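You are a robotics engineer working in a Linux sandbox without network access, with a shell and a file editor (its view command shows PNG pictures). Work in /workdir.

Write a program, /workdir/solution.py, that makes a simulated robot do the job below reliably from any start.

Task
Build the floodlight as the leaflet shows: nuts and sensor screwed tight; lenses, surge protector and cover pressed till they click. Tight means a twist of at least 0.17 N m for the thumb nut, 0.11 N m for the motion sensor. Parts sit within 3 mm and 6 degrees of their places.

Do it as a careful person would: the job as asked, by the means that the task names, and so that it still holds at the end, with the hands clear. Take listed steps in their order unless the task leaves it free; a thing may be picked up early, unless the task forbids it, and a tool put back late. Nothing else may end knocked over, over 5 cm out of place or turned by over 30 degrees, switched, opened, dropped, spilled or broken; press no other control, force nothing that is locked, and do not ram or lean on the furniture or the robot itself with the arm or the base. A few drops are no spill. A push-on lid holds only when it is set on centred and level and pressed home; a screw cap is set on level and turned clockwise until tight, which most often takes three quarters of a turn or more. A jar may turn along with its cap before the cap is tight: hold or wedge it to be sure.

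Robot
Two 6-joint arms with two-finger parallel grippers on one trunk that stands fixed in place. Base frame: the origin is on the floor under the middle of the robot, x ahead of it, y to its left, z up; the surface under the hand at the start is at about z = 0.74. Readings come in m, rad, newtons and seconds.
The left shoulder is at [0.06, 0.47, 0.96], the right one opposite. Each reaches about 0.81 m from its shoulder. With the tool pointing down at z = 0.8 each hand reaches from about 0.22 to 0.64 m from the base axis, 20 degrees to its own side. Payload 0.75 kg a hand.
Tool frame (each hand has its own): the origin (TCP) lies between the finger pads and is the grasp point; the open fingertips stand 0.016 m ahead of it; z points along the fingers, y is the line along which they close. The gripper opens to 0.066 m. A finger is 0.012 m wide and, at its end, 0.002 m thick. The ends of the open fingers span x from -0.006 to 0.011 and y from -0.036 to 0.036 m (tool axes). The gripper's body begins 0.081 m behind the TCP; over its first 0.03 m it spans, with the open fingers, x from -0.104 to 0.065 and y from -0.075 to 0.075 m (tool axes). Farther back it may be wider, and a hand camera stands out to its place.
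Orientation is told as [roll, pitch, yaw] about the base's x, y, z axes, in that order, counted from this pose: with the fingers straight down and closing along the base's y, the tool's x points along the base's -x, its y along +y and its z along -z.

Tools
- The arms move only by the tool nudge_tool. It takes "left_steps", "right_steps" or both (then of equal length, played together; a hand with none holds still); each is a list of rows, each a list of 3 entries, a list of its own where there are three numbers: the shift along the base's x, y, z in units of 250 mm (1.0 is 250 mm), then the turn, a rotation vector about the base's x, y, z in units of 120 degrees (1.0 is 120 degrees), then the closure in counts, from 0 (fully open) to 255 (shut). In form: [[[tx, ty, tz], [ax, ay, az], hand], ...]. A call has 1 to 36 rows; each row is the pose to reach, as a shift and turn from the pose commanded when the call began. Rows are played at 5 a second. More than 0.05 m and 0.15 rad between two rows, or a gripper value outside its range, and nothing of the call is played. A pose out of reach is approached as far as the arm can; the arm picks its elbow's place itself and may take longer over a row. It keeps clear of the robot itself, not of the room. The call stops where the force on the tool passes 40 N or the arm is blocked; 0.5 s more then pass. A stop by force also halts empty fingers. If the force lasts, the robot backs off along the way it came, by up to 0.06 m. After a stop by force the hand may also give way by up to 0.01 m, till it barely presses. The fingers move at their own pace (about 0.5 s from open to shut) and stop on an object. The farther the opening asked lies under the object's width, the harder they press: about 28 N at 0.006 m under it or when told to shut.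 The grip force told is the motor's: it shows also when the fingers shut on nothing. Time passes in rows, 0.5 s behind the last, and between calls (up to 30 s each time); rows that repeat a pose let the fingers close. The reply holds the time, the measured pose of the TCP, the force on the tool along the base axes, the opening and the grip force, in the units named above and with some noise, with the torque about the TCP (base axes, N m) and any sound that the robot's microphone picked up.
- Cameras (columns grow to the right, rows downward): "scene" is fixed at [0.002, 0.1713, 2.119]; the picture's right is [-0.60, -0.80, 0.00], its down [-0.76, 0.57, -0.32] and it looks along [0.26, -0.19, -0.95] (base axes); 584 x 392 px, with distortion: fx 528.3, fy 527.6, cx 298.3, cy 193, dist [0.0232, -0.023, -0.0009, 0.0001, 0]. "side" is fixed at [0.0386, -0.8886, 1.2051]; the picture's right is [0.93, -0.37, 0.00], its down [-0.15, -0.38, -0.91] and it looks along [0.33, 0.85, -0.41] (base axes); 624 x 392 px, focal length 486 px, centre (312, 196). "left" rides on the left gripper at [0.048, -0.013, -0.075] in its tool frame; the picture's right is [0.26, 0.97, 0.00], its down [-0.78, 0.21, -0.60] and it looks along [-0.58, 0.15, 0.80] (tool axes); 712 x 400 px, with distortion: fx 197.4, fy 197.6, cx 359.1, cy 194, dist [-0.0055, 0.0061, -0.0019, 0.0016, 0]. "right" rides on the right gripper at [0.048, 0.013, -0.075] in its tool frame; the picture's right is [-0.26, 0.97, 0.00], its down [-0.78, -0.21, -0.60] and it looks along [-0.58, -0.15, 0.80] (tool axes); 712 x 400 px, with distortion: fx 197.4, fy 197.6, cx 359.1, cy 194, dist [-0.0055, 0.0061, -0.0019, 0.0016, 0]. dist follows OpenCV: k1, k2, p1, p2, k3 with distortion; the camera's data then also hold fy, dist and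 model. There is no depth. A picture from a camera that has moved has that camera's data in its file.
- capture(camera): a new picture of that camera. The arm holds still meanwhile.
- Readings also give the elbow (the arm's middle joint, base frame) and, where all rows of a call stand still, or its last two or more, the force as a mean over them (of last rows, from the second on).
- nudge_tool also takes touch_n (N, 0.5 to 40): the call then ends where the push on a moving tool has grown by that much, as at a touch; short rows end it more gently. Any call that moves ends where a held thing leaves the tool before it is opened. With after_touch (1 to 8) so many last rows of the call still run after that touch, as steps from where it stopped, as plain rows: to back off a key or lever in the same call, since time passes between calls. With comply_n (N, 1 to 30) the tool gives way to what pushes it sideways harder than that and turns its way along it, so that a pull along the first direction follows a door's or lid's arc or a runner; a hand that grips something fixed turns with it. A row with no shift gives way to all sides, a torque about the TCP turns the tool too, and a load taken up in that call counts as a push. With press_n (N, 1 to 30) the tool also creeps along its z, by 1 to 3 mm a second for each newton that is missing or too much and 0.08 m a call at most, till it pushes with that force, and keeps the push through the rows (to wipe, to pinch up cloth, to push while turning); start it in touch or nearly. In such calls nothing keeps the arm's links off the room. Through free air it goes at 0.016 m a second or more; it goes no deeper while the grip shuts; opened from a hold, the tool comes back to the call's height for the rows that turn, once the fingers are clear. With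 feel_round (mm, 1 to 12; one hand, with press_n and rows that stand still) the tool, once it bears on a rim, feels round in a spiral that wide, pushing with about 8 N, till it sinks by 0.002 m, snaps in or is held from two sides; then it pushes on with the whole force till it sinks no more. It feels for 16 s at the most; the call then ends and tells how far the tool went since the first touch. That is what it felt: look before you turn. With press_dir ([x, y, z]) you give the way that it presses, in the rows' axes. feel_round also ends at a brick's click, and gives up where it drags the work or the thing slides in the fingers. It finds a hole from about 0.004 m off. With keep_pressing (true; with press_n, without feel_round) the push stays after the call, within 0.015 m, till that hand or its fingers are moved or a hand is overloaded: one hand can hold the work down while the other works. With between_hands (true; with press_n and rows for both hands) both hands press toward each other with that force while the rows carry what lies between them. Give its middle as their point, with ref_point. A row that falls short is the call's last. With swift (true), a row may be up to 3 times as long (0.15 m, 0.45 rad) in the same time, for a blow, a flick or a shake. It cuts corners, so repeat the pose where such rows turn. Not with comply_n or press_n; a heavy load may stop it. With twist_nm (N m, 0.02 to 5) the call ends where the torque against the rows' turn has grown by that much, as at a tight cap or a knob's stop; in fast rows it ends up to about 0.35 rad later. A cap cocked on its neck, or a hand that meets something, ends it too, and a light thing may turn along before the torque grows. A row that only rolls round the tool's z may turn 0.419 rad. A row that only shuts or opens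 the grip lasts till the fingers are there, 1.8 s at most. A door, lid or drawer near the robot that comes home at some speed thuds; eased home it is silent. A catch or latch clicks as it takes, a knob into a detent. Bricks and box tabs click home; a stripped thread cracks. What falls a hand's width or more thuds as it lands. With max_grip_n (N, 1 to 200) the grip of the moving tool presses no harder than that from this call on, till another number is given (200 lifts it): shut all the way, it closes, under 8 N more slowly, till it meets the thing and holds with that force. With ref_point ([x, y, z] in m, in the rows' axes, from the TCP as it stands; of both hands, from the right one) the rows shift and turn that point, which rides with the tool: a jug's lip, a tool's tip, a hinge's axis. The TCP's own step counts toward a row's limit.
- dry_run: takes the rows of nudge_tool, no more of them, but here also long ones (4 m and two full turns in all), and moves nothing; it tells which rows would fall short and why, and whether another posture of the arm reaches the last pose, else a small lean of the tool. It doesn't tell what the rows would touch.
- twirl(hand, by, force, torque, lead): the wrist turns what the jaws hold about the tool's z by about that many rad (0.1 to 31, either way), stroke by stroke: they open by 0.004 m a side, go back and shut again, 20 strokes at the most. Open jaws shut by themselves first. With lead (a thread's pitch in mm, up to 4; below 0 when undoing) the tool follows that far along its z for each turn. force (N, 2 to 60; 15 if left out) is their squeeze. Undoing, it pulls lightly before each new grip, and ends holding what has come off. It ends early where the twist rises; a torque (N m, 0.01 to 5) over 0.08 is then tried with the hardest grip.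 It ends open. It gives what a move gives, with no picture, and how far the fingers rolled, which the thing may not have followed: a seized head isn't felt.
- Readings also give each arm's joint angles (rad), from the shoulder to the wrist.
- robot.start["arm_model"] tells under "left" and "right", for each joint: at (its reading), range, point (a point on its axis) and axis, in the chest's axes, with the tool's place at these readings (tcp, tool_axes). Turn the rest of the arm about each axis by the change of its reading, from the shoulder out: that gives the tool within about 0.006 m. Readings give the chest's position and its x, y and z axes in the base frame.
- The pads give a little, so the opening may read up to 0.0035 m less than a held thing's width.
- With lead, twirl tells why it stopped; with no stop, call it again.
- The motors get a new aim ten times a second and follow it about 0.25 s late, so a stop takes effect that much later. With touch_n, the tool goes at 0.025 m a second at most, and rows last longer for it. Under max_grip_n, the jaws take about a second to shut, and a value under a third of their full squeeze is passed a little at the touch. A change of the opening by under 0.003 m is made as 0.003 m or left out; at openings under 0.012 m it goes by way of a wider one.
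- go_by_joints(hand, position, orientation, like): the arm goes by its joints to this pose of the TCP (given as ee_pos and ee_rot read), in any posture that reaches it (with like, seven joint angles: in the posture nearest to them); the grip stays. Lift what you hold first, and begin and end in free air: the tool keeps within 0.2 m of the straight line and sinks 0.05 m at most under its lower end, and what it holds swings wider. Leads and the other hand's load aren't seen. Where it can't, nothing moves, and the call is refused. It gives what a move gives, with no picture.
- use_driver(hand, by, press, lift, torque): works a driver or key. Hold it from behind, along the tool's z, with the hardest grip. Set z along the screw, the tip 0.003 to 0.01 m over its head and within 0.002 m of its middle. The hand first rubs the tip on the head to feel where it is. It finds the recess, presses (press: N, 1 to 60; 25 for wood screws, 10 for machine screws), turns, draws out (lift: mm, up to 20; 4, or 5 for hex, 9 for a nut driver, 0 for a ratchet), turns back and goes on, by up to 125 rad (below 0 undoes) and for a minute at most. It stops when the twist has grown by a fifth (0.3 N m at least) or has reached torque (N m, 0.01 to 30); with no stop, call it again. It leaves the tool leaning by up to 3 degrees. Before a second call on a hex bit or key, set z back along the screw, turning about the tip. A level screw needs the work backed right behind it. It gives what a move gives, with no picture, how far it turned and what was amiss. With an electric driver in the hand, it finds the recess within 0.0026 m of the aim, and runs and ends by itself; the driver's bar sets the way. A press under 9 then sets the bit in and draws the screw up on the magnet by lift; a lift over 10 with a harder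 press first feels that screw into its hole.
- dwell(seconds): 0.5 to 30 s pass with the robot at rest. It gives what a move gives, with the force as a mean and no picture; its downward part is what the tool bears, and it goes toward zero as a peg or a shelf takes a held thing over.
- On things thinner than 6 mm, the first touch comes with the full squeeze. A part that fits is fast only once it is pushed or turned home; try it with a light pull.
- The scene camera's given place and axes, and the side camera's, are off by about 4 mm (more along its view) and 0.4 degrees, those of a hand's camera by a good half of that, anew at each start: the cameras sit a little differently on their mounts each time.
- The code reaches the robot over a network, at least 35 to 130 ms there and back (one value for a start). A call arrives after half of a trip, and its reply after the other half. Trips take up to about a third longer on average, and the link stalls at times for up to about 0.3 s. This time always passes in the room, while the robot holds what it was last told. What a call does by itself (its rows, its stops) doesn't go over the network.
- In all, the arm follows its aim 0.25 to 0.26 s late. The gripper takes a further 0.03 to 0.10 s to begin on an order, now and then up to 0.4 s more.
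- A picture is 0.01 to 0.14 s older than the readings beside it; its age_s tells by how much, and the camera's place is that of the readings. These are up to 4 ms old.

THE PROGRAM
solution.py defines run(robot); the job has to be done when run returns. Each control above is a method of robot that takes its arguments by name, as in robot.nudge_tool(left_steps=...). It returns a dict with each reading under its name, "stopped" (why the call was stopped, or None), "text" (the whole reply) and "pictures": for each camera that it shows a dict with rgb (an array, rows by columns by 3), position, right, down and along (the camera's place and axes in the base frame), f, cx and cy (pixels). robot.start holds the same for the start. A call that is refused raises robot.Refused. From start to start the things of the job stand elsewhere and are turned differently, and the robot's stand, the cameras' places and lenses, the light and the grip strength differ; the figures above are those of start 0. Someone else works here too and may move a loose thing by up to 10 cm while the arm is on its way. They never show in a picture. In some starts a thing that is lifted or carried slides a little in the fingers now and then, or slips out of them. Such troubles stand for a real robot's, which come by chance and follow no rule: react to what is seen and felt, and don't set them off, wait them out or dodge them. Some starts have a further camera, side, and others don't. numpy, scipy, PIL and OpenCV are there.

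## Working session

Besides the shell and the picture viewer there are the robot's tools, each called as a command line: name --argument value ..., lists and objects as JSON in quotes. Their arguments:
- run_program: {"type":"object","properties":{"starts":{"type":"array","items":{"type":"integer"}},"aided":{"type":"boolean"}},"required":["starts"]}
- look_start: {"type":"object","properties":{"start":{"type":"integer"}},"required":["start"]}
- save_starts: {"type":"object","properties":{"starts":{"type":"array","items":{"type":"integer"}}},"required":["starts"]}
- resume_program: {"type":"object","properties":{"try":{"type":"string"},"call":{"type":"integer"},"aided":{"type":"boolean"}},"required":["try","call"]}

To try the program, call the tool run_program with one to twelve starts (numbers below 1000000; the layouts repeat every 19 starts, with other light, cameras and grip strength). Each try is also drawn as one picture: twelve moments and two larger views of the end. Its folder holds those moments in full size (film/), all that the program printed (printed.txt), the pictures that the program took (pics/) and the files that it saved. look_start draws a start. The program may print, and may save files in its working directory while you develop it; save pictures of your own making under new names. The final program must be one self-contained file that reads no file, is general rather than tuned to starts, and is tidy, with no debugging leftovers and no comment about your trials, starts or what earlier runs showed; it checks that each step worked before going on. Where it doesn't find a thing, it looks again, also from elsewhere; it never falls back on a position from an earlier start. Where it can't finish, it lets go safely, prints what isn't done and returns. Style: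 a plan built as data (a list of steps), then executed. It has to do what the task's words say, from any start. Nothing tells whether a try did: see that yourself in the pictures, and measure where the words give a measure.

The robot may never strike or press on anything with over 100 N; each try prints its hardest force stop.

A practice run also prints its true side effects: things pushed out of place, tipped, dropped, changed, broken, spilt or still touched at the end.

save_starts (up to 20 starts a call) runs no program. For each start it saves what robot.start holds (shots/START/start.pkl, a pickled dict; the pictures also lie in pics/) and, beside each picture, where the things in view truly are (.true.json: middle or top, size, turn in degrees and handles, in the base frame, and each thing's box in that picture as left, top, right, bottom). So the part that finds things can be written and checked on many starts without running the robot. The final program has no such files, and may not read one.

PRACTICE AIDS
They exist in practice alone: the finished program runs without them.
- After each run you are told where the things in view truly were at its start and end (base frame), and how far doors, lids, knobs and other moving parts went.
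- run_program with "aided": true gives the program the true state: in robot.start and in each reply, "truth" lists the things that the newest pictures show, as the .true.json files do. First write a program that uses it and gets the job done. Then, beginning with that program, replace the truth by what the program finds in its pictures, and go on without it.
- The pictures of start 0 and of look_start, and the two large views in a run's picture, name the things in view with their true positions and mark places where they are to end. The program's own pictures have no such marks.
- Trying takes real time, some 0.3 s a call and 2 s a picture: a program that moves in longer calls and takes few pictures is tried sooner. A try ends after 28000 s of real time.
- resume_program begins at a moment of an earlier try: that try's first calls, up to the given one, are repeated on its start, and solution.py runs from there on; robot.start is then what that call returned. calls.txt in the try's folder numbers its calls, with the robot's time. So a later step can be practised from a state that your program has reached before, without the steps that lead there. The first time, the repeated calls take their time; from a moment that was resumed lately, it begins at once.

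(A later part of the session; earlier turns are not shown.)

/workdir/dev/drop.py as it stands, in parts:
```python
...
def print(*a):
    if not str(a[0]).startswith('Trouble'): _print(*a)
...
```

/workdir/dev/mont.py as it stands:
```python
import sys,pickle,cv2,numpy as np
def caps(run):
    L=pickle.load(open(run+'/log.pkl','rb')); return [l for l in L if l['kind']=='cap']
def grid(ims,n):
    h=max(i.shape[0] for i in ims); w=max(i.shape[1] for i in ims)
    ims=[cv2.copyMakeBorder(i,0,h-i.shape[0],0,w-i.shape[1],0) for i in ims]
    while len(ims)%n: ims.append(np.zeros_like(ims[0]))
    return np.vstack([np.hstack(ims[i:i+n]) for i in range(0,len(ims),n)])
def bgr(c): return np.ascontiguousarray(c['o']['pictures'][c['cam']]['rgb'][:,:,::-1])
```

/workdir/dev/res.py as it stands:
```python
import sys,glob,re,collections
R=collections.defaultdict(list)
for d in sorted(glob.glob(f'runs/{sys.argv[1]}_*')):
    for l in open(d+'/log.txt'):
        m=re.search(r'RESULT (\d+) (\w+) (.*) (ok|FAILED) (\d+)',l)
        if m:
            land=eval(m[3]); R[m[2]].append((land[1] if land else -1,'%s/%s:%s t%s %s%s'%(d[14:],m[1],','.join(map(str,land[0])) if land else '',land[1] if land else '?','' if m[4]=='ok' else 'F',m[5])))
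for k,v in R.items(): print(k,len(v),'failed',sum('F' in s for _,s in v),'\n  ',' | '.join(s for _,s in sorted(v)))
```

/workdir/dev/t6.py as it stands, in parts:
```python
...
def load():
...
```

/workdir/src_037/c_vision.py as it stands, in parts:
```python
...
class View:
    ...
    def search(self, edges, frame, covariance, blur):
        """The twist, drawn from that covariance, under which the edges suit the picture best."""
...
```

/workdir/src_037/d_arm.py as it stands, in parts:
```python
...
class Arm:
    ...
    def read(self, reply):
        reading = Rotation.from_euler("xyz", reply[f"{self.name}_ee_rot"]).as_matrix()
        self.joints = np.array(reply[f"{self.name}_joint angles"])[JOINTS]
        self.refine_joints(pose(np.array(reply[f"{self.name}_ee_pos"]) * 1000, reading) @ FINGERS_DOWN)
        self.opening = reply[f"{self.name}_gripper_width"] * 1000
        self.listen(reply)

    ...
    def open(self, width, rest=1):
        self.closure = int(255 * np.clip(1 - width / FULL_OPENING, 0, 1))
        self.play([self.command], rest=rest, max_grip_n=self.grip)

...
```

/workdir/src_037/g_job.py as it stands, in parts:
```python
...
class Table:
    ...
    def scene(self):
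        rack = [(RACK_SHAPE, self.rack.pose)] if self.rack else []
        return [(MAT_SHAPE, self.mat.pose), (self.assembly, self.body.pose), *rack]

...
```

View /workdir/v/a.png

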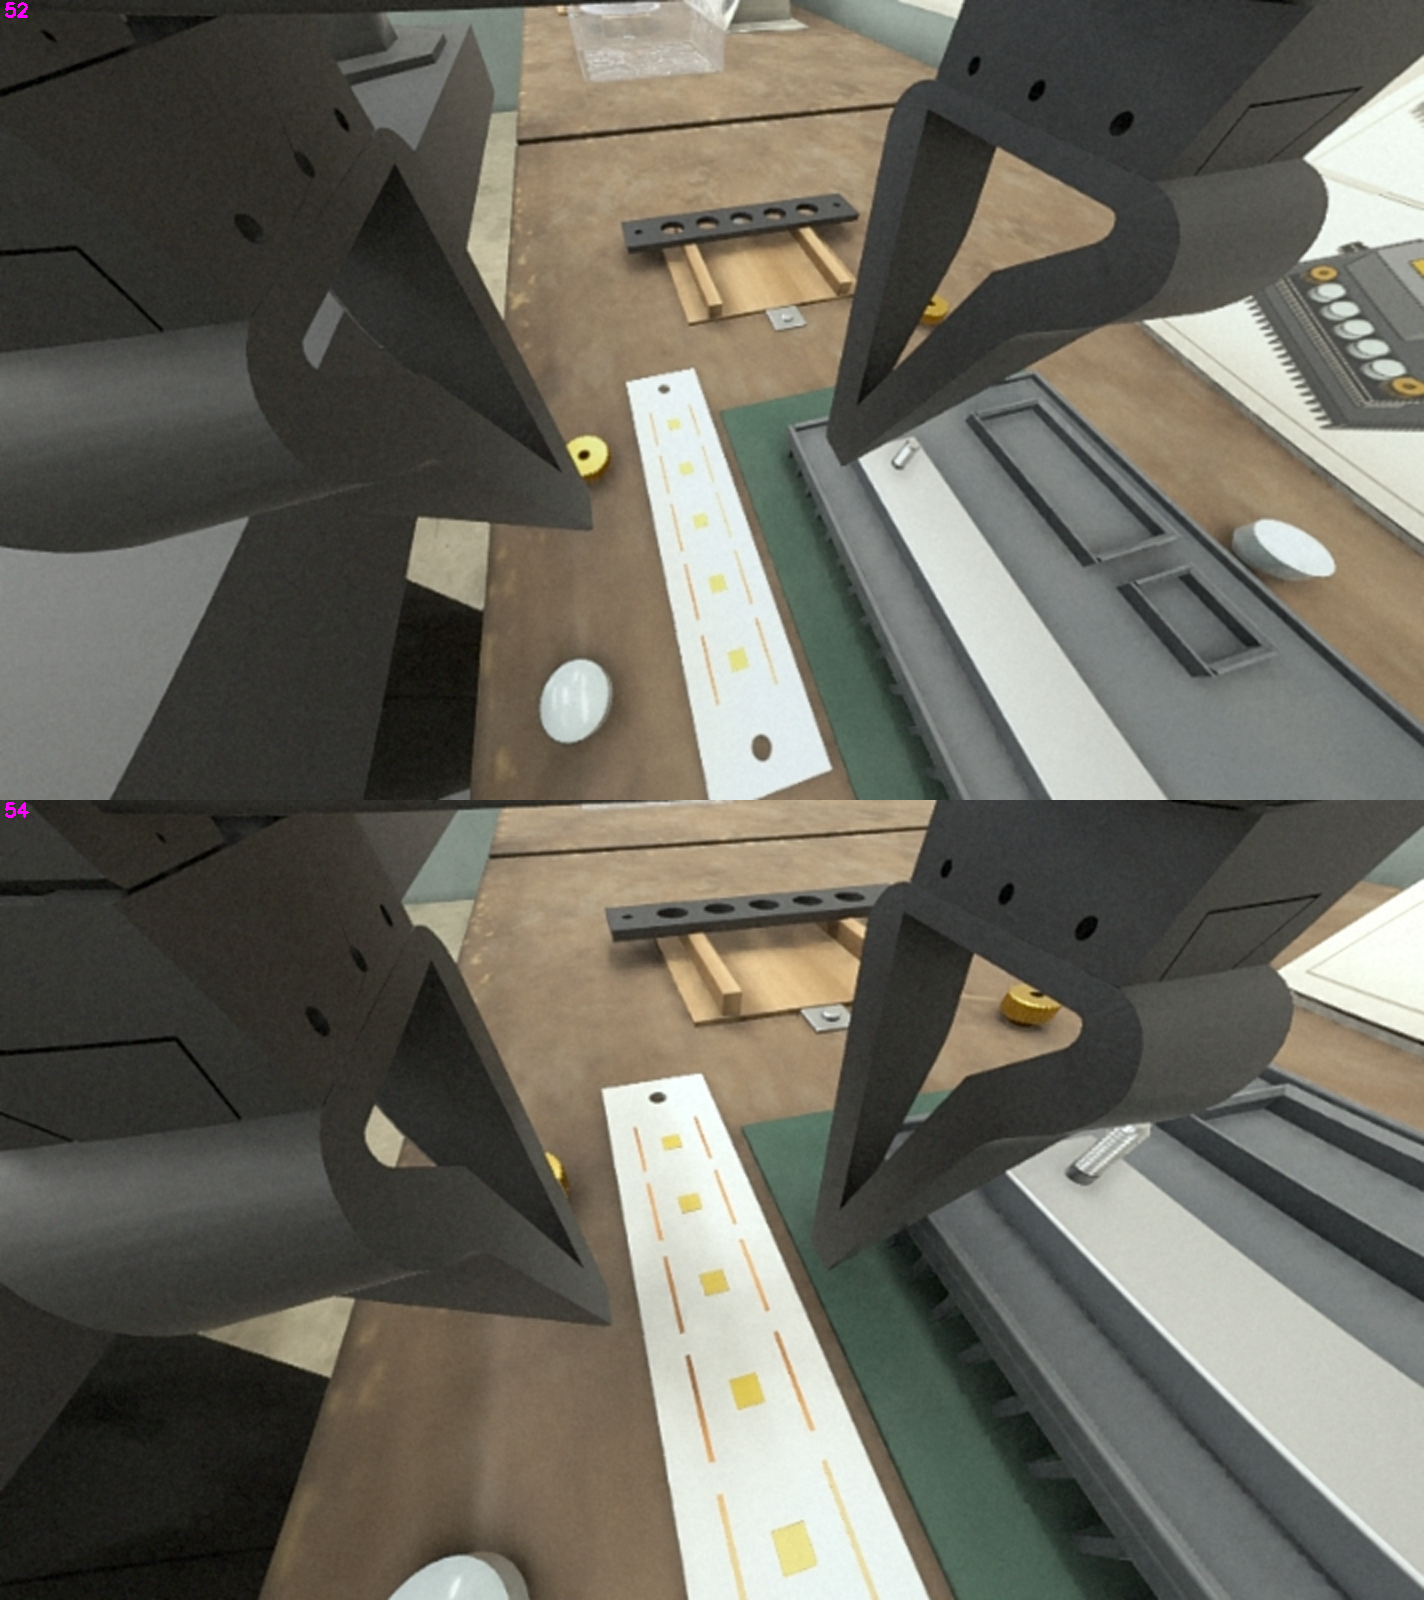

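```bash
cd /workdir && python3 - <<'E'
import json,glob,numpy as np
allp={}
for s in range(19):
    f=glob.glob(f'shots/{s}/pics/*scene.true.json')
    if not f: print(s,'none'); continue
    T=json.load(open(f[0])); T=T if isinstance(T,list) else T.get('things',T)
    d={}
    for t in T: d.setdefault(t['name'],[]).append(t)
    g=lambda n:(np.round(np.array(d[n][0]['centre'][:2])*1000).astype(int).tolist(),d[n][0]['yaw']) if n in d else None
    print(s,'body',g('floodlight body'),'board',g('diode board'),'plate',g('lens plate'),'leaf',g('leaflet'))
    for n,v in d.items(): allp.setdefault(n,[]).extend(t['centre'][:2] for t in v)
for n,v in allp.items(): v=np.array(v); print(n,len(v),v.min(0),v.max(0))
E
cat dev/lib.py | head -30; cat dev/ed.py; cat dev/drop.py
```

```text
0 body ([422, -1], -90.0) board ([392, 252], 0.0) plate ([392, 328], 0.0) leaf ([712, 74], -91.0)
1 body ([422, 99], -90.0) board ([392, 352], 0.0) plate ([392, 428], 0.0) leaf None
2 body ([422, 99], -90.0) board ([395, 357], 0.0) plate ([392, 428], 0.0) leaf ([703, 143], -95.0)
3 body ([422, -1], -90.0) board ([392, 252], 0.0) plate ([392, 328], 0.0) leaf None
4 body ([422, 99], -90.0) board ([392, 352], 0.0) plate ([389, 415], 0.0) leaf ([735, 144], -87.0)
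5 body ([422, 49], -90.0) board ([392, 302], 0.0) plate ([392, 378], 0.0) leaf ([689, 148], -102.0)
6 body ([372, -101], -90.0) board ([342, 152], 0.0) plate ([342, 228], 0.0) leaf ([666, -54], -88.0)
7 body ([422, -1], -90.0) board ([392, 252], 0.0) plate ([390, 315], 3.0) leaf ([714, -131], -81.0)
8 body ([422, -1], -90.0) board ([392, 252], 0.0) plate ([392, 328], 0.0) leaf ([737, -24], -84.0)
9 body ([422, 99], -90.0) board ([392, 352], 0.0) plate ([392, 428], 0.0) leaf ([711, 73], -81.0)
10 body ([422, -101], -90.0) board ([392, 152], 0.0) plate ([392, 228], 0.0) leaf ([703, -132], -98.0)
11 body ([422, 99], -90.0) board ([392, 352], 0.0) plate ([392, 428], 0.0) leaf None
12 body ([372, -51], -90.0) board ([342, 202], 0.0) plate ([340, 269], 4.0) leaf ([697, -72], -91.0)
13 body ([422, -1], -90.0) board ([392, 252], 0.0) plate ([392, 328], 0.0) leaf None
14 body ([422, 49], -90.0) board ([392, 302], 0.0) plate ([392, 378], 0.0) leaf ([700, 107], -90.0)
15 body ([422, 99], -90.0) board ([395, 358], 4.0) plate ([392, 428], 0.0) leaf ([741, -5], -97.0)
16 body ([422, -51], -90.0) board ([392, 202], 0.0) plate ([392, 278], 0.0) leaf ([761, -64], -87.0)
17 body ([422, -1], -90.0) board ([392, 252], 0.0) plate ([395, 320], -5.0) leaf ([700, 56], -88.0)
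18 body ([422, 99], -90.0) board ([392, 352], 0.0) plate ([392, 428], 0.0) leaf ([726, 124], -82.0)
diode board 19 [0.342 0.152] [0.395 0.358]
lens plate 19 [0.34  0.228] [0.395 0.428]
lamp driver 19 [ 0.261 -0.447] [ 0.562 -0.097]
thumb nut 38 [ 0.209 -0.259] [0.571 0.331]
frosted lens 95 [ 0.205 -0.485] [0.614 0.25 ]
surge protector 19 [ 0.228 -0.491] [ 0.591 -0.029]
gear cover 19 [ 0.347 -0.485] [ 0.608 -0.155]
motion sensor 19 [ 0.231 -0.43 ] [ 0.638 -0.08 ]
floodlight body 19 [ 0.372 -0.101] [0.422 0.099]
leaflet 15 [ 0.666 -0.132] [0.761 0.148]
import glob,sys,pickle,json,os
sys.path.insert(0,'/workdir/dev')
for _f in sorted(glob.glob('/workdir/src/*.py')): exec(compile(open(_f).read(),_f,'exec'),globals())
from mont import grid,caps
np.set_printoptions(suppress=True,linewidth=200,precision=2)
def draw(view,items,scene=(),sc=2,crop=None,gamma=.8):
    im=cv2.resize((255*(view.rgb/255)**gamma).astype(np.uint8)[:,:,::-1],None,fx=sc,fy=sc,interpolation=cv2.INTER_CUBIC)
    for i,(sh,fr) in enumerate(items):
        e=view.edges(sh,fr,[x for j,x in enumerate(items) if j!=i]+list(scene))
        if not len(e.points): continue
        off,st=view.measure(e,2)
        for (x,y),r,s in zip(e.pixels,off,st): cv2.circle(im,(int((x+.5)*sc),int((y+.5)*sc)),1,(0,255,0) if abs(r)<.8 and s>4 else (0,0,255),-1)
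    if crop is not None:
        x,y,w,h=crop; x=int(np.clip(x-w/2,0,view.rgb.shape[1]-w)); y=int(np.clip(y-h/2,0,view.rgb.shape[0]-h)); im=im[int(y*sc):int((y+h)*sc),int(x*sc):int((x+w)*sc)]
    return np.ascontiguousarray(im[::-1,::-1])
def start(s): return pickle.load(open(f'/workdir/shots/{s}/start.pkl','rb'))
def truth(s):
    seen={}
    for f in glob.glob(f'/workdir/shots/{s}/pics/*.true.json'):
        for t in json.load(open(f))['things']: seen[t['name'],tuple(t['centre'])]=t
    return list(seen.values())
def nominal_mount(n):
    s=1 if n=='left' else -1
    return pose((47.7,-12.6*s,-75.15),rotation_vector(np.array([[.2562*s,.9666,0],[-.7755,.2056*s,-.5969],[-.577,.1529*s,.8023]]).T))
def edit(p,*pairs):
    import glob
    p=glob.glob('/workdir/src/'+p+'*')[0] if '/' not in p else p
    s=open(p).read()
    for pair in pairs:
        if len(pair)==3:
            a,z,b=pair; assert s.count(a)==1,(p,a,s.count(a)); i=s.index(a); j=s.index(z,i); s=s[:i]+b+s[j:]
        else:
            a,b=pair; assert s.count(a)==1,(p,a,s.count(a)); s=s.replace(a,b)
    open(p,'w').write(s)

# ---- recovery test: the harness itself opens the fingers once in each step's first carry
ATTEMPTS=6
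_get=Spy.__getattr__
def _getattr(s,name):
    call=_get(s,name)
    def faulty(**kw):
        if name!='nudge_tool' or not CUR.pop('arm_drop',0): return call(**kw)
        key=[k for k in kw if k.endswith('_steps')][0]; rows=kw[key]; j=CUR['job']
        k=int(CUR['rng'].integers(1,len(rows))); c=int(255*(1-(j.arm.opening+7)/FULL_OPENING))
        rows=rows[:k]+[[r[0],r[1],c] for r in (rows+rows[-1:]*3)[k:k+3]]
        call(**{key:rows}); o=call(**{key:[[[0,0,0],[0,0,0],255]]*2}); say('DROP at row',k,'of',len(kw[key]))
        CUR['dropped']=True
        return dict(o,stopped='dropped it')
    return faulty
Spy.__getattr__=_getattr
def _bring(j,frame):
    CUR.setdefault('rng',np.random.default_rng(int(abs(j.arms[0].zero[0])*1e6)))
    if j.step not in CUR.setdefault('had',[]): CUR['had'].append(j.step); CUR['arm_drop']=1
wrap(Job,'bring',None,_bring)
def _landed(j,r):
    if CUR.pop('dropped',0):
        old=CUR.get('places',[]); c=[t for t in CUR['truth'] if t['name'].endswith(j.step.kind.name)]
        t=max(c,key=lambda t:min([np.linalg.norm(np.array(t['centre'])-p) for p in old]+[9]),default=None)
        CUR['land']=t and (carry(inverse(j.table.body.pose),true_pose(t)[:3,3]).round().astype(int).tolist(),t['tilt']); say('LANDED',CUR['land'])
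    elif j.step: CUR['places']=[np.array(t['centre']) for t in CUR['truth'] if t['name'].endswith(j.step.kind.name)]
wrap(Job,'overview',_landed)
_print=print
def print(*a):
    if not str(a[0]).startswith('Trouble'): _print(*a)
_carry=Job.carry_out
def _carry_out(j,step):
    n=len(TXT); CUR['land']=None; ok=_carry(j,step); tr=sum('TROUBLE' in t for t in TXT[n:])
    say('RESULT',ALL.index(step),step.kind.name.split()[-1],CUR['land'],'ok' if ok else 'FAILED',tr)
    if not ok:
        _print('FAILED',step.kind.name,CUR['land']); j.persist(j.let_go)
        j.table.done.append(step)
    return ok or step.kind not in (BOARD,PLATE)
Job.carry_out=_carry_out
```

```bash
cd /workdir && ./lg 039_start116 11 12 | cut -c1-200 | head -90
```

```text
 580 844.3 STEP 11 gear cover
 583 850.3 fit body 0.69 [1. -0.8 0. 0. 0. 0. ]
 583 850.3 SURVEY 2 of 2 [] body [418.7 94.1 0.2] []
 583 850.3 PICK gear cover [608. -232. 740.] tilt 0 right lean 12 yaw 90.00 cost 5.33
 585 857.5 fit cover/0 0.89 [1.2 4.5 1.4 0.2 0.1 -5. ]
 585 857.5 found 0.89 [609.3 -227.6 741.4] slant 0 true [-1.3 -1.6 -1.4 0. -95. ]
 587 859.4 fit cover/0 0.86 [-0.9 -0.2 0.7 -0.2 0.3 -0.3]
 587 859.4 found 0.86 [608.5 -227.6 742.1] slant 0 true [-0.6 -1.6 -2.1 0. -95. ]
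 589 862.3 st [-0.9 -0.6 -0.1 0.1] e [-2 3 10 -1 -3 -5] F [0 -1 4]
 590 863.2 st [-1.8 -0.8 -0.5 0. ] e [-2 15 9 -1 6 -4] F [-9 -4 1]
 591 864.0 st [0.3 0. -0.1 -0.2] e [-2 16 7 -1 4 -1] F [1 1 1]
 592 864.8 st 0 [-0. -0. -0. -0.] e [-2 16 7 -1 5 -1] F [0 -1 1]
 593 866.2 open (0,) 49.00 32.70
 593 866.2 PUT [276. 0. 740.] tilt 0
 595 873.8 st 1 [-0. -1.4 12.3 -0. ] e [-1 6 3 0 1 -1] F [0 1 4] z 5.3 true [-0.1 1.2 -0.3 1. -89. ]
 596 874.6 st 1 [-0.5 -1.8 7. -0. ] e [-1 3 3 2 6 -2] F [-2 -4 7] z 0.0 true [0.4 0.6 -0. 1. -89. ]
 597 875.4 st 1 [0.3 -0.2 7.3 0.1] e [-1 -7 3 3 9 -6] F [-4 -8 15] z 0.3 true [-0.4 1. -0.3 1. -89. ]
 598 876.2 st 4 [0.5 0. 7.3 0.1] e [-1 -13 -2 2 7 -7] F [-4 -11 18] z 0.3 true [0.5 0.8 -0.3 1. -89. ]
 598 876.2 LEFT 5.72
 599 877.2 st 0 [-0.2 0.2 -0. -0. ] e [0 13 3 -1 0 -1] F [2 4 4]
 600 879.1 open (56.800000000000004,) 56.80 0.10
 601 880.9 PICK gear cover [276. 0. 740.] tilt 0 left lean 0 yaw 270.00 cost 1.12
 605 890.7 fit cover/0 1.00 [-0.4 -1.4 -0.5 0.1 -0.1 0.8]
 605 890.7 found 1.00 [276.9 1.5 739.5] slant 0 true [0.1 -0.7 0.5 0. -89. ]
 607 892.5 fit cover/0 0.96 [-0.2 0.2 -0.1 0.2 -0.4 -0. ]
 607 892.5 found 0.96 [277.2 1.4 739.5] slant 0 true [-0.3 -0.6 0.5 0. -89. ]
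 609 895.1 st [-0.4 1.8 -2.4 0.1] e [3 7 5 -3 2 1] F [-5 10 2]
 610 896.4 st [-0.4 1.3 -1.4 0.1] e [2 37 1 -3 8 1] F [-2 3 -6]
 611 897.2 st [0.8 -0.9 -0.7 0. ] e [2 23 0 -4 5 3] F [4 -10 0]
 612 898.0 st [0.2 0.1 -2.4 0. ] e [2 23 5 -4 -3 3] F [4 -8 -2]
 613 898.8 st [-0.8 1.7 -2.1 -0.1] e [2 36 6 -3 1 -1] F [2 -2 -6]
 614 899.6 st [-0.1 0.7 -0.6 -0.1] e [1 37 5 -1 3 -4] F [6 -13 -6]
 615 900.6 st 0 [-0.2 -0.1 -1. 0.3] e [2 23 10 -2 -4 2] F [2 -4 -3]
 616 902.1 open (0,) 46.70 32.70
 618 906.3 fit body 0.81 [1.1 -0.4 0.8 0.1 0.3 0.1]
 618 906.3 fit cover/0 0.87 [0.3 0.1 0. 0. -0.3 -0. ]
 618 906.3 held [-0.6 -0.3 28.2] part [37.2 49.4 70.2 -0.6 0.3 -179.8] true [0.1 -0.5 -1.2 1. -89. ]
 620 908.6 fit body 0.81 [0. 0.2 1. 0.3 0.2 -0.1]
 620 908.6 fit cover/0 0.89 [0.2 -0. 0.1 0. -0.3 -0. ]
 620 908.6 held [-0.6 -0.5 28.2] part [38.3 48.1 59.8 -0.9 0.1 -179.9] true [-0.1 -0.4 -0.8 0. -89. ]
 621 910.3 st [-1. 1.2 -1.2 -0. ] e [1 6 4 -3 4 1] F [-2 2 3] z 52.4 true [1.1 -0.9 -1.4 1. -89. ]
 622 911.1 st [-1.6 0.6 -1.7 -0. ] e [1 15 3 -1 10 0] F [-3 3 2] z 51.9 true [0.7 -0.3 -0.9 1. -89. ]
 623 911.9 st [-0.1 -0.4 -1.9 -0. ] e [0 16 3 2 7 -2] F [2 -1 2] z 51.6 true [1.2 -0.3 -0.6 0. -89. ]
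 624 912.9 st 1 [-0.3 0.4 -3.1 -0. ] e [1 9 2 -1 5 -1] F [0 0 4] z 44.5 true [1.4 -0.1 -1.5 1. -90. ]
 625 914.0 st 1 [0.6 -0.2 15.8 -0.1] e [1 6 3 -1 0 -1] F [1 0 5] z 37.3 true [0.5 -0.5 -1.3 1. -90. ]
 626 915.1 st 1 [0.1 0.5 8.8 -0.1] e [1 5 5 -1 0 -1] F [-3 3 5] z 30.4 true [1. -0.2 -1.4 1. -90. ]
 627 915.9 st 1 [1.1 -0.6 8.6 -0.6] e [0 -7 6 1 3 -13] F [-1 1 14] z 30.1 true [1. -0.1 -0.1 1. -90. ]
 628 916.8 st 4 [1.2 -0.5 8.3 -0.6] e [0 -12 2 1 2 -13] F [2 -2 16] z 29.8 true [0.9 -0.2 0.2 0. -90. ]
 628 916.8 LEFT 7.61
 629 918.0 st 12 [-0. 0.1 -0.1 0.1] e [-1 -19 -6 2 -5 -14] F [-1 2 16] z 29.7 true [0.9 -0.3 0.3 0. -90. ]
 630 919.2 st 18 [0.2 0.3 -0.5 0.1] e [-1 -30 -13 2 -7 -12] F [8 -6 23] z 29.2 true [0.8 -0.6 -0.2 1. -90. ]
 631 920.4 st 24 [-0.2 -0. -0.8 0.2] e [-1 -41 -18 2 -8 -9] F [4 -3 26] z 28.4 true [0.9 -0.6 0.6 2. -90. ]
 633 923.6 fit body 0.79 [-3.1 1.5 0.6 0.1 0.4 0.8]
 633 923.6 fit cover/0 0.81 [0. 0.5 0.9 1.3 -0.9 0.1]
 633 923.6 held [-1.1 -0.5 27.3] part [39.8 48.4 54.7 2.4 1.1 179.2] true [0.2 0.2 -1.7 2. -90. ]
 633 923.6 TROUBLE the gear cover hasn't clicked home
 633 923.6 PUT [276. 204. 740.] tilt 0
 635 929.6 st 1 [1.4 -0. 17.7 0. ] e [-2 1 1 -2 2 -1] F [1 -2 4] z 10.7 true [-0.4 -0.2 0.3 0. -90. ]
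 636 930.4 st 1 [0.8 0.1 13.1 0. ] e [-2 1 3 1 1 -3] F [2 -1 5] z 6.1 true [0.1 -0.3 -0.1 0. -90. ]
 637 931.3 st 1 [0.9 0.2 8.9 0.1] e [-2 1 2 -1 2 -1] F [1 0 4] z 1.9 true [0.1 -0.4 0.1 0. -90. ]
 638 932.2 st 1 [1.1 -0.1 6.1 0. ] e [-2 -4 3 -1 3 0] F [-1 2 12] z -0.9 true [-0.2 -0.1 0.9 0. -90. ]
 639 933.0 st 1 [1.2 -0.1 6.1 0.1] e [-2 -11 3 -1 10 -1] F [-4 6 18] z -0.9 true [-0.3 -0.1 0.9 0. -90. ]
 640 933.9 st 4 [1.3 -0.2 6. 0.1] e [-2 -15 0 -1 10 -1] F [-2 2 25] z -1.0 true [-0.4 0. 1. 0. -90. ]
 640 933.9 LEFT 5.34
 641 934.9 st 0 [-0.1 -0.1 0.2 0. ] e [-2 11 3 -2 -2 1] F [3 -4 2]
 642 936.3 open (54.9,) 54.90 0.10
 644 939.0 st 0 [0.1 -0.1 0.1 0. ] e [2 19 16 -2 -8 5] F [-1 1 -4]
 645 940.4 open (62.9,) 62.90 0.10
 649 947.5 fit body 0.69 [0.5 -0.2 0. 0. 0. 0.2]
 649 947.5 SURVEY 2 of 2 [] body [416.8 95.5 1. ] []
 649 947.5 PICK gear cover [276. 204. 740.] tilt 0 left lean 0 yaw 270.00 cost 1.09
 651 953.8 fit cover/0 0.96 [-1.3 0.5 -1. 0.1 -0.1 -0.1]
 651 953.8 found 0.96 [277.3 203.6 739. ] slant 0 true [-0.4 0.2 1. 0. -90. ]
 653 959.4 fit cover/0 0.96 [-0.2 0. 0.3 0.2 -0.4 0. ]
 653 959.4 found 0.96 [277.8 203.6 739.3] slant 0 true [-0.9 0.2 0.7 0. -90. ]
 655 962.0 st [-0.1 -0.8 -0. -0. ] e [4 4 0 1 4 0] F [0 0 4]
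 656 962.8 st 0 [0.3 0.3 -0.1 0. ] e [3 11 0 1 3 -1] F [1 -2 0]
 657 964.2 open (0,) 46.70 33.10
 659 968.0 fit body 0.85 [-0. -0.1 0.4 0. 0.5 0.1]
 659 968.0 fit cover/0 0.88 [0.3 -0.2 -0. 0.4 -0.3 0. ]
 659 968.0 held [0.5 -0.3 29.8] part [37.3 50.4 67.3 0.7 0.2 180. ] true [-0.2 -0.7 -0.3 0. -89. ]
 661 970.5 fit body 0.83 [0.1 -0.1 0.3 -0. 0.5 0. ]
 661 970.5 fit cover/0 0.88 [0.2 -0. 0.1 -0.1 -0.3 -0. ]
 661 970.5 held [0.5 -0.5 29.7] part [38.6 49.2 58.3 1.8 -0.4 179.9] true [0.4 -0.4 -1.3 1. -89. ]
 662 972.5 st [1.3 -1.1 -1.1 -0.1] e [-2 6 9 0 -1 -2] F [-6 6 2] z 51.9 true [1.5 -0.6 -0.9 0. -89. ]
 663 973.4 st [0.1 -0.2 -1.6 -0.1] e [-2 15 8 -1 0 -2] F [-9 7 0] z 51.4 true [0.7 -0.5 -0.4 1. -89. ]
 664 974.4 st 1 [0.3 -0.8 0.1 -0.1] e [-2 3 7 0 -2 -3] F [3 0 4] z 47.1 true [1.5 0.1 -1.1 1. -89. ]
 665 975.2 st 1 [0.4 -0.5 20. -0.1] e [-2 4 10 -2 -7 -2] F [2 0 4] z 40.9 true [1.4 -0.2 -0.9 1. -89. ]
 666 976.0 st 1 [-2.2 1.6 11.5 -0.1] e [-2 9 12 -2 0 -3] F [-11 10 2] z 32.5 true [1. -0.3 -1.5 2. -89. ]
 667 976.8 st 1 [-1.9 1.3 5.1 0. ] e [-2 7 9 -1 4 -1] F [-7 7 4] z 26.1 true [1.6 -0.9 -2.1 2. -89. ]
```

```bash
cd /workdir && grep -n -B32 -A32 "hasn't clicked" runs/039_start119/log.txt | sed 's/  */ /g' | cut -c1-190
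```

```text
455- 387 550.1 st [ 0.9 -0.5 -0.6 -0.1] e [-3 5 -1 -3 4 3] F [2 1 5]
456- 388 550.9 st [ 0.1 0.2 -0.7 0. ] e [ 0 13 -1 -10 4 9] F [0 0 1]
457- 389 551.8 st 0 [-0.2 0.2 -0.1 0.4] e [-1 13 -1 -5 4 -1] F [-1 0 1]
458- 390 553.2 open (0,) 22.60 27.70
459- 391 556.8 mv r [384. 31. 827.] miss [-1.5 -3.3 -4.7 -0.6 0.3 -0.2] e [ 0 3 22 -2 -5 2]
460- 392 556.8 fit body 0.89 [-0. -0.3 -0.1 0.1 0.3 -0. ]
461- 392 556.8 fit lens/0 0.70 [-0.2 0.2 -0.2 -0. -0.1 -0. ]
462- 392 556.8 held [ 2.9 0.2 26.3] part [-38.6 -3. 60.9 -0.5 0.2 -0.2] true [ 0.3 -0.3 1.1 3. 43. ]
463- 393 558.6 mv r [384. 32. 818.] miss [-1.3 -1.2 -2.1 -0.4 -0.2 -0.1] e [ 5 2 16 -8 -7 7]
464- 394 558.6 fit body 0.87 [-0. -0.3 -0. 0.1 0.2 0. ]
465- 394 558.6 fit lens/0 0.68 [-0. -0. 0. -0. -0. -0.]
466- 394 558.6 held [ 2.9 0.3 26.3] part [-38. -1.4 51.8 -0.3 0.1 -0.1] true [-0.2 -0.5 1.2 3. 43. ]
467- 395 560.0 st [-1.7 -2.3 -0. -0.1] e [ 3 5 16 -5 5 6] F [ -8 -12 3] z 48.0 true [ 0.3 -0.7 1. 3. 43. ]
468- 396 560.9 st [0.6 0.1 0.7 0. ] e [ 2 15 13 -3 2 2] F [-4 -4 0] z 48.8 true [ 0.1 0. 1.2 3. 43. ]
469- 397 561.7 st [0.7 0.1 0.7 0. ] e [ 2 16 12 -5 1 2] F [-3 -3 2] z 48.8 true [-0. -0. 1.2 3. 43. ]
470- 398 562.5 st [0.9 0.4 0.7 0. ] e [ 1 16 13 -5 -2 1] F [-2 -3 2] z 48.8 true [ 0.8 -0.3 1.2 3. 43. ]
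471- 399 563.3 st [-0.5 1.2 0.8 0.1] e [ 2 15 14 0 -5 -2] F [-2 -3 0] z 48.9 true [ 0.2 -0.1 0.1 2. 43. ]
472- 400 564.2 st [-0.1 0.8 0.7 -0.1] e [ 2 16 12 2 -6 -1] F [-3 -4 -1] z 48.8 true [ 0.8 -0.7 0.2 2. 43. ]
473- 401 565.1 st [-0.1 0.8 0.7 0. ] e [ 1 16 12 4 -7 -3] F [ 6 8 -1] z 48.7 true [ 0.8 -0.7 0.3 2. 43. ]
474- 402 566.1 st 1 [-0.7 -1.9 -1.7 0. ] e [ 1 6 8 2 2 -2] F [-12 -17 5] z 40.3 true [ 0.3 -0.1 1.7 3. 43. ]
475- 403 566.9 st 1 [-0.5 -0.2 5.1 0.1] e [ 1 -2 4 5 7 -3] F [ -9 -12 9] z 39.1 true [ 0.1 -0.7 0.9 10. 44. ]
476- 404 567.7 st 1 [-0.4 0.7 4.1 0.1] e [ 2 -4 4 5 6 -3] F [-1 -1 10] z 38.1 true [-0. -0.6 1.9 15. 43. ]
477- 405 568.5 st 1 [-0.3 0.8 4. 0.1] e [ 2 -5 4 4 5 -1] F [ 0 -2 11] z 38.0 true [-0.1 -0.7 1. 16. 43. ]
478- 406 569.4 st 4 [-0.1 0.9 3.8 0.1] e [ 2 -10 -1 5 2 -1] F [ 2 1 14] z 37.8 true [-0.3 -0.8 1.2 16. 43. ]
479- 406 569.4 LEFT 2.67
480- 407 570.6 st 12 [ 0. -0. -0.1 -0.1] e [ 2 -22 -12 7 -10 0] F [-2 -3 17] z 37.7 true [-0.3 -0.8 1.3 17. 43. ]
481- 408 571.8 st 18 [ 0.1 -0.2 -0.3 0. ] e [ 2 -30 -31 9 -3 0] F [ -8 -10 23] z 37.4 true [-0.3 -0.5 1.6 18. 43. ]
482- 409 573.0 st 24 [ 0.2 0.2 -0.8 0.3] e [ 2 -49 -38 10 -8 -4] F [ 0 2 28] z 36.6 true [-0.6 -0.8 2.4 19. 43. ]
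483- 410 576.5 mv r [385. 30. 812.] miss [-0.5 -3.6 -8.1 -1. 0.6 -0.1] e [-2 48 2 -2 9 0]
484- 411 576.5 fit body 0.87 [-0.2 0.3 0.1 0.1 0.1 0. ]
485- 411 576.5 fit lens/0 0.59 [-0.1 1.7 0.2 -0. -0. -0. ]
486- 411 576.5 held [ 1.2 0.3 26.4] part [-37.5 -2.4 46.1 -0.9 0.7 -0.1] true [ 0.3 -2. 3.9 21. 43. ]
487: 411 576.5 TROUBLE the lens hasn't clicked home
488- 411 576.5 PUT [ 348. -156. 740.] tilt 0
489- 412 581.2 mv r [ 347. -158. 780.] miss [ 0.7 1.5 0.4 0. -0.2 0.3] e [ 2 6 -1 -3 1 0]
490- 413 582.0 st 1 [-1.4 -0.9 14.4 0.2] e [ 2 3 8 -2 -4 0] F [-3 -2 3] z 7.4 true [-2.6 -2.1 3.6 20. 12. ]
491- 414 582.8 st 1 [-2.5 -2.2 9.1 0.3] e [ 2 4 5 -6 8 2] F [-3 -2 5] z 2.1 true [-2.6 -1.8 2.9 21. 12. ]
492- 415 583.6 st 1 [-2.8 -2.2 5.7 0.2] e [ 2 -2 8 -5 9 3] F [-5 -4 12] z -1.3 true [-2.3 -1.8 3.3 21. 13. ]
493- 416 584.4 st 1 [-1.9 -1.5 5.5 0.3] e [ 1 -9 7 -5 13 1] F [-7 -7 16] z -1.5 true [-3.2 -1.5 3.5 20. 13. ]
494- 416 584.4 LEFT 5.85
495- 417 585.5 st 0 [0.5 0.5 0.2 0.1] e [ 0 12 7 4 1 -11] F [2 2 2]
496- 418 586.9 open (30.4,) 30.40 0.10
497- 419 588.7 mv r [ 347. -160. 810.] miss [ 0.7 1.5 -0.2 0.1 -0.1 0.2] e [ 0 30 11 0 0 -3]
498- 420 589.5 st 0 [ 0.9 1.1 0.5 -0. ] e [ 1 19 11 -1 -4 -1] F [ 0 -2 -4]
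499- 421 590.9 open (38.4,) 38.40 0.10
500- 422 592.8 mv r [ 348. -158. 855.] miss [ 0.3 0.5 -0.9 -0. -0.1 -0.1] e [ 0 30 15 -4 -3 6]
501- 423 596.4 mv r [ 297. -597. 1011.] miss [-2.6 3.1 1.4 -0.2 -0.8 0. ] e [ 5 -1 20 3 -7 3]
502- 425 597.2 fit body 0.72 [ 0.7 0.2 0. 0. 0. -0.1]
503- 425 597.2 SURVEY 7 of 7 [] body [422. 36.7 0.5] []
504- 425 597.2 PICK lens [ 340. -164. 740.] tilt 0 right lean 12 yaw 45.00 cost 2.65
505- 426 603.5 mv r [ 335. -170. 823.] miss [-1.4 -2.5 0. -0.3 0.3 0. ] e [-1 0 10 0 5 -2]
506- 427 603.5 fit lens/0 0.97 [ 1.2 2.6 0. 0. -0. 0. ]
507- 427 603.5 found 0.97 [ 342.7 -163. 740. ] slant 0 true [-0.7 0.1 -0. 0. 19. ]
508- 428 609.6 mv r [ 341. -165. 785.] miss [ 0.2 -0.1 2. -0.2 0.2 0.2] e [ 0 1 11 5 13 -10]
509- 429 609.6 fit lens/0 0.01 [ 0. 0. 0. 0. 0. -0.]
510- 429 609.6 TROUBLE the lens isn't where it was seen
511- 430 610.7 st 0 [ 1.2 -0.3 0.2 -0.6] e [ 1 12 10 -12 10 16] F [-2 -3 0]
512- 431 611.9 open (45.1,) 45.10 0.10
513- 432 613.7 mv r [ 343. -163. 830.] miss [ 0.7 1.1 0.2 -0. 0. 0. ] e [ 2 30 10 0 4 1]
514- 433 617.1 mv r [ 296. -601. 1014.] miss [-3.9 -1.5 3.6 -0.4 -0.8 0.2] e [-11 1 11 0 -1 -15]
515- 435 618.0 fit body 0.72 [ 0.7 0.3 0. 0. 0. -0.1]
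516- 435 618.0 SURVEY 7 of 7 [] body [422. 36.7 0.5] []
517- 435 618.0 PICK lens [ 344. -216. 740.] tilt 0 right lean 12 yaw 75.00 cost 3.01
518- 436 625.0 mv r [ 341. -223. 822.] miss [-1.6 -2.3 -0.8 -0.4 0.4 -0.1] e [-1 3 8 -5 6 6]
519- 437 625.0 fit lens/0 0.96 [ 1.4 1. 0.2 0. -0. -0. ]
```

```bash
cd /workdir && python3 - <<'E'
import glob,re,collections
res=collections.defaultdict(list)
for d in sorted(glob.glob('runs/0[23]*_start*')):
    r=int(d[5:8])
    if r not in (27,28,29,30,31,33,34,35,36,37,39): continue
    try: L=open(d+'/log.txt').read().split('\n')
    except: continue
    kind=None
    for i,l in enumerate(L):
        m=re.search(r'STEP \d+ (.*)',l)
        if m: kind=m.group(1)
        m=re.search(r'LEFT ([\d.]+)',l)
        if m and kind in('gear cover','surge protector','lens'):
            z=re.search(r' z ([\d.-]+) true',L[i-1])
            if not z or float(z.group(1))<15: continue
            nxt=L[i+1:i+10]; 
            if any('snap' in x for x in L[i-4:i]): out='early'
            elif not any('st 12' in x for x in nxt[:2]): out='probe'
            else:
                out='NO'
                for k,x in enumerate(nxt[:5]):
                    if 'snap' in x: out='s'+re.search(r'st (\d+)',nxt[k+1]+' st 0').group(1); break
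            res[kind,out].append((round(float(m.group(1)),1),float(z.group(1))))
for k in sorted(res):
    v=sorted(res[k]); print(k,len(v),[x[0] for x in v] if len(v)<70 else ([x[0] for x in v[:5]],[x[0] for x in v[-12:]]))
print(sorted(res['gear cover','NO'])); print([sorted(x for x in res['gear cover',o] if x[0]>4.5) for o in ('s12','s18','s24','early')])
E
```

```text
('gear cover', 'NO') 4 [2.0, 7.6, 7.9, 8.0]
('gear cover', 'early') 2 [0.8, 2.1]
('gear cover', 'probe') 24 [8.6, 8.9, 9.2, 11.2, 23.2, 23.3, 23.5, 23.7, 24.1, 24.1, 24.2, 24.2, 24.3, 24.4, 24.5, 24.5, 24.6, 24.9, 25.0, 25.2, 25.3, 25.3, 26.0, 28.8]
('gear cover', 's12') 6 [1.4, 1.4, 1.4, 2.0, 2.4, 4.1]
('gear cover', 's18') 38 [0.4, 0.8, 0.9, 1.0, 1.0, 1.4, 1.4, 1.4, 1.4, 1.5, 1.6, 1.6, 1.7, 1.7, 1.9, 2.0, 2.0, 2.0, 2.0, 2.1, 2.2, 2.2, 2.2, 2.3, 2.4, 2.4, 2.5, 2.5, 2.6, 2.6, 2.8, 2.9, 3.0, 3.1, 3.1, 3.1, 3.4, 3.7]
('gear cover', 's24') 17 [0.9, 1.0, 1.1, 1.7, 1.9, 2.1, 2.2, 2.4, 2.5, 2.6, 2.8, 2.9, 3.0, 3.0, 3.2, 3.5, 3.6]
('lens', 'NO') 47 [0.4, 0.6, 0.7, 0.8, 0.9, 1.0, 1.1, 1.1, 1.1, 1.1, 1.3, 1.4, 1.6, 1.7, 1.8, 1.9, 1.9, 1.9, 2.0, 2.0, 2.0, 2.0, 2.0, 2.1, 2.1, 2.1, 2.3, 2.3, 2.3, 2.3, 2.4, 2.5, 2.5, 2.5, 2.5, 2.6, 2.7, 2.7, 2.7, 2.8, 2.8, 2.9, 3.0, 3.0, 3.1, 3.2, 3.3]
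('lens', 'early') 12 [0.3, 0.4, 0.5, 0.5, 0.6, 0.6, 0.7, 1.0, 1.0, 1.2, 1.4, 1.8]
('lens', 'probe') 62 [3.3, 3.3, 3.4, 3.5, 3.6, 3.7, 3.7, 3.7, 3.9, 3.9, 3.9, 3.9, 4.1, 4.1, 4.1, 4.2, 4.2, 4.3, 4.3, 4.3, 4.5, 4.5, 4.6, 4.6, 4.7, 4.7, 4.8, 5.0, 5.0, 5.0, 5.1, 5.1, 5.3, 5.3, 5.4, 5.4, 5.6, 5.8, 5.8, 6.0, 6.0, 6.1, 6.1, 6.1, 6.2, 6.2, 7.2, 7.6, 7.7, 7.8, 7.9, 8.0, 12.4, 14.1, 20.8, 20.9, 21.1, 21.4, 21.4, 22.4, 23.4, 24.1]
('lens', 's12') 238 ([0.2, 0.3, 0.4, 0.4, 0.4], [2.8, 2.8, 2.8, 2.8, 2.8, 2.9, 2.9, 3.0, 3.1, 3.2, 3.2, 3.2])
('lens', 's18') 85 ([0.5, 0.6, 0.6, 0.6, 0.6], [2.2, 2.3, 2.3, 2.3, 2.3, 2.4, 2.5, 2.5, 2.6, 2.7, 3.0, 3.1])
('lens', 's24') 4 [0.6, 0.6, 0.8, 1.3]
('surge protector', 'NO') 5 [0.5, 0.6, 0.7, 0.8, 0.9]
('surge protector', 'early') 2 [0.9, 1.2]
('surge protector', 'probe') 20 [4.0, 5.2, 5.4, 5.5, 6.0, 6.0, 6.0, 6.3, 6.6, 6.6, 6.8, 6.9, 7.4, 7.5, 7.6, 9.7, 9.8, 11.0, 11.1, 12.5]
('surge protector', 's12') 46 [0.5, 0.7, 0.8, 0.8, 0.9, 0.9, 1.0, 1.1, 1.1, 1.1, 1.2, 1.3, 1.3, 1.4, 1.4, 1.4, 1.4, 1.5, 1.5, 1.7, 1.7, 1.7, 1.8, 1.8, 1.8, 1.8, 1.9, 1.9, 1.9, 2.0, 2.0, 2.0, 2.1, 2.2, 2.2, 2.2, 2.2, 2.2, 2.3, 2.3, 2.4, 2.4, 2.7, 2.7, 3.0, 3.5]
('surge protector', 's18') 13 [0.6, 0.6, 1.1, 1.2, 1.2, 1.2, 1.3, 1.5, 1.5, 1.5, 1.6, 1.8, 2.2]
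('surge protector', 's24') 4 [1.1, 1.3, 1.5, 1.6]
[(2.0, 24.1), (7.6, 29.8), (7.9, 29.8), (8.0, 29.1)]
[[], [], [], []]
```

```bash
cd /workdir && grep -c "hasn't clicked" runs/0{27,28,29,30,31,37,39}_*/log.txt | grep -v ":0"; for r in 027 029 031 037 039; do grep -h TROUBLE runs/${r}_*/log.txt | sed 's/.*TROUBLE//; s/row [0-9]*//' | cut -c1-90; done | sort | uniq -c | sort -rn; python3 dev/res.py 030 | tail -30
```

```text
runs/027_start18/log.txt:1
runs/027_start5/log.txt:1
runs/028_start10/log.txt:4
runs/028_start11/log.txt:8
runs/028_start19/log.txt:6
runs/028_start24/log.txt:5
runs/028_start3/log.txt:10
runs/028_start7/log.txt:1
runs/028_start9/log.txt:7
runs/029_start69/log.txt:1
runs/029_start70/log.txt:1
runs/030_start73/log.txt:1
runs/030_start79/log.txt:1
runs/039_start116/log.txt:1
runs/039_start119/log.txt:1
     32  the diode board isn't in the fingers
     14  the thumb nut isn't where it was seen
     12  the table isn't seen
     12  the lens isn't where it was seen
     11  the right arm has stopped in  (right hand): the force on the tool passed its limit at 40 
     11  the left arm has stopped in  (left hand): the held thing left the tool; the commanded pos
     10  no lens is found
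      9  the right arm has stopped in  (right hand): the held thing left the tool; the commanded p
      7  the thumb nut sits askew in the fingers
      7  the lamp driver doesn't sit right
      6  the lens sits askew in the fingers
      6  the lens isn't in the fingers
      4  the lens plate isn't where it was seen
      4  the lens hasn't clicked home
      3  the lens plate doesn't sit right
      2  the thumb nut doesn't go in
      2  the lens plate isn't in the fingers
      2  the left arm has stopped in  (left hand): the force on the tool passed its limit at 40 N 
      2  the gear cover hasn't clicked home
      2  the body isn't seen
      2  no thumb nut is found
      1  the surge protector isn't where it was seen
      1  the surge protector doesn't go in
      1  the lens plate doesn't go in
      1  the lamp driver isn't in the fingers
      1  the diode board isn't where it was seen
board 8 failed 0 
   73/0:-47,56,33 t0 1 | 77/0:-32,264,16 t0 1 | 78/0:-25,254,16 t0 1 | 79/0:-36,265,16 t0 1 | 72/0:-55,59,13 t11 1 | 76/0:-30,67,24 t16 1 | 74/0:-26,32,23 t18 1 | 75/0:-33,220,0 t22 3
plate 8 failed 0 
   75/1:-35,33,36 t0 3 | 76/1:-32,338,16 t0 1 | 79/1:-40,341,16 t0 1 | 78/1:-38,0,36 t4 2 | 73/1:-34,224,1 t6 1 | 77/1:-36,226,1 t6 1 | 72/1:-29,156,0 t14 1 | 74/1:-33,149,0 t16 1
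nut 16 failed 0 
   72/2:-110,12,0 t0 1 | 72/3:-89,140,3 t0 1 | 73/3:-111,114,0 t0 1 | 75/2:-143,53,0 t0 1 | 75/3:-108,119,0 t0 2 | 76/2:-146,-16,0 t0 1 | 76/3:-136,84,0 t0 1 | 77/2:148,-11,0 t0 1 | 77/3:-159,3,0 t0 1 | 78/2:-182,-165,0 t0 1 | 78/3:-156,-132,0 t0 1 | 79/2:-127,-27,0 t0 1 | 79/3:-106,97,-3 t16 2 | 73/2:-43,-82,36 t44 1 | 74/3:-56,109,18 t60 1 | 74/2:-56,-206,0 t180 2
lens 40 failed 3 
   72/4:-71,-371,0 t0 1 | 72/7:-124,-28,0 t0 1 | 72/8:-120,115,0 t0 1 | 73/4:52,-154,3 t0 1 | 73/5:-37,-31,38 t0 1 | 73/7:-176,204,0 t0 1 | 74/5:147,-183,0 t0 1 | 74/7:-168,61,0 t0 1 | 75/4:-32,-204,0 t0 1 | 75/5:99,-149,3 t0 1 | 75/6:97,-151,3 t0 1 | 75/8:-205,-49,0 t0 1 | 76/4:12,-454,0 t0 1 | 76/6:-125,-49,0 t0 1 | 76/7:-142,66,0 t0 1 | 77/4:-100,-281,0 t0 1 | 77/6:-104,-89,0 t0 3 | 77/7:-103,-90,0 t0 1 | 77/8:-310,-56,-600 t0 F6 | 78/5:-181,-171,0 t0 1 | 79/4:-101,-410,0 t0 1 | 79/8:-167,120,0 t0 1 | 72/5:-103,-156,-3 t17 1 | 78/7:-37,32,33 t26 F6 | 78/4:-36,-60,31 t35 1 | 76/5:-10,-113,16 t51 2 | 76/8:-156,-5,-7 t54 1 | 73/6:-67,-18,20 t76 2 | 78/8:-68,45,23 t79 1 | 72/6:-169,-162,-1 t90 1 | 73/8:-159,102,-5 t90 1 | 78/6:-202,32,-4 t90 F6 | 79/5:-178,-201,-4 t90 4 | 79/6:-148,20,-3 t90 1 | 79/7:-166,-47,-5 t90 1 | 74/4:-147,-118,0 t180 1 | 74/6:-143,64,0 t180 1 | 74/8:-169,132,0 t180 1 | 75/7:-4,-106,23 t180 1 | 77/5:132,-206,0 t180 1
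protector 8 failed 2 
   72/9:-141,-99,0 t0 1 | 74/9:-150,-55,0 t0 1 | 75/9:-125,-130,0 t0 F6 | 76/9:116,-222,0 t0 1 | 77/9:-63,-326,0 t0 1 | 78/9:-131,-104,0 t0 1 | 79/9:-121,-359,0 t0 1 | 73/9:-138,-258,0 t90 F6
driver 8 failed 1 
   73/10:-39,-150,3 t0 F6 | 74/10:46,-361,0 t0 1 | 75/10:-75,-205,0 t0 1 | 76/10:-83,-334,0 t0 1 | 77/10:-143,-103,0 t0 1 | 79/10:-139,2,0 t0 1 | 78/10:-45,-184,0 t3 1 | 72/10:-118,-70,0 t4 1
cover 8 failed 4 
   73/11:133,-183,0 t0 1 | 74/11:-163,-47,0 t0 F6 | 77/11:36,-372,0 t0 1 | 79/11:161,-315,0 t0 1 | 72/11:-82,-212,0 t1 1 | 75/11:-22,-290,0 t90 F6 | 76/11:-150,-56,0 t90 F6 | 78/11:-137,-127,0 t180 F6
sensor 8 failed 1 
   72/12:-158,-192,0 t0 1 | 73/12:10,-191,0 t0 2 | 74/12:-56,-184,0 t0 1 | 75/12:-48,-332,0 t0 1 | 76/12:125,-165,0 t0 1 | 77/12:-149,-161,0 t0 3 | 78/12:-73,-266,0 t0 F6 | 79/12:272,-195,-2 t90 1
```

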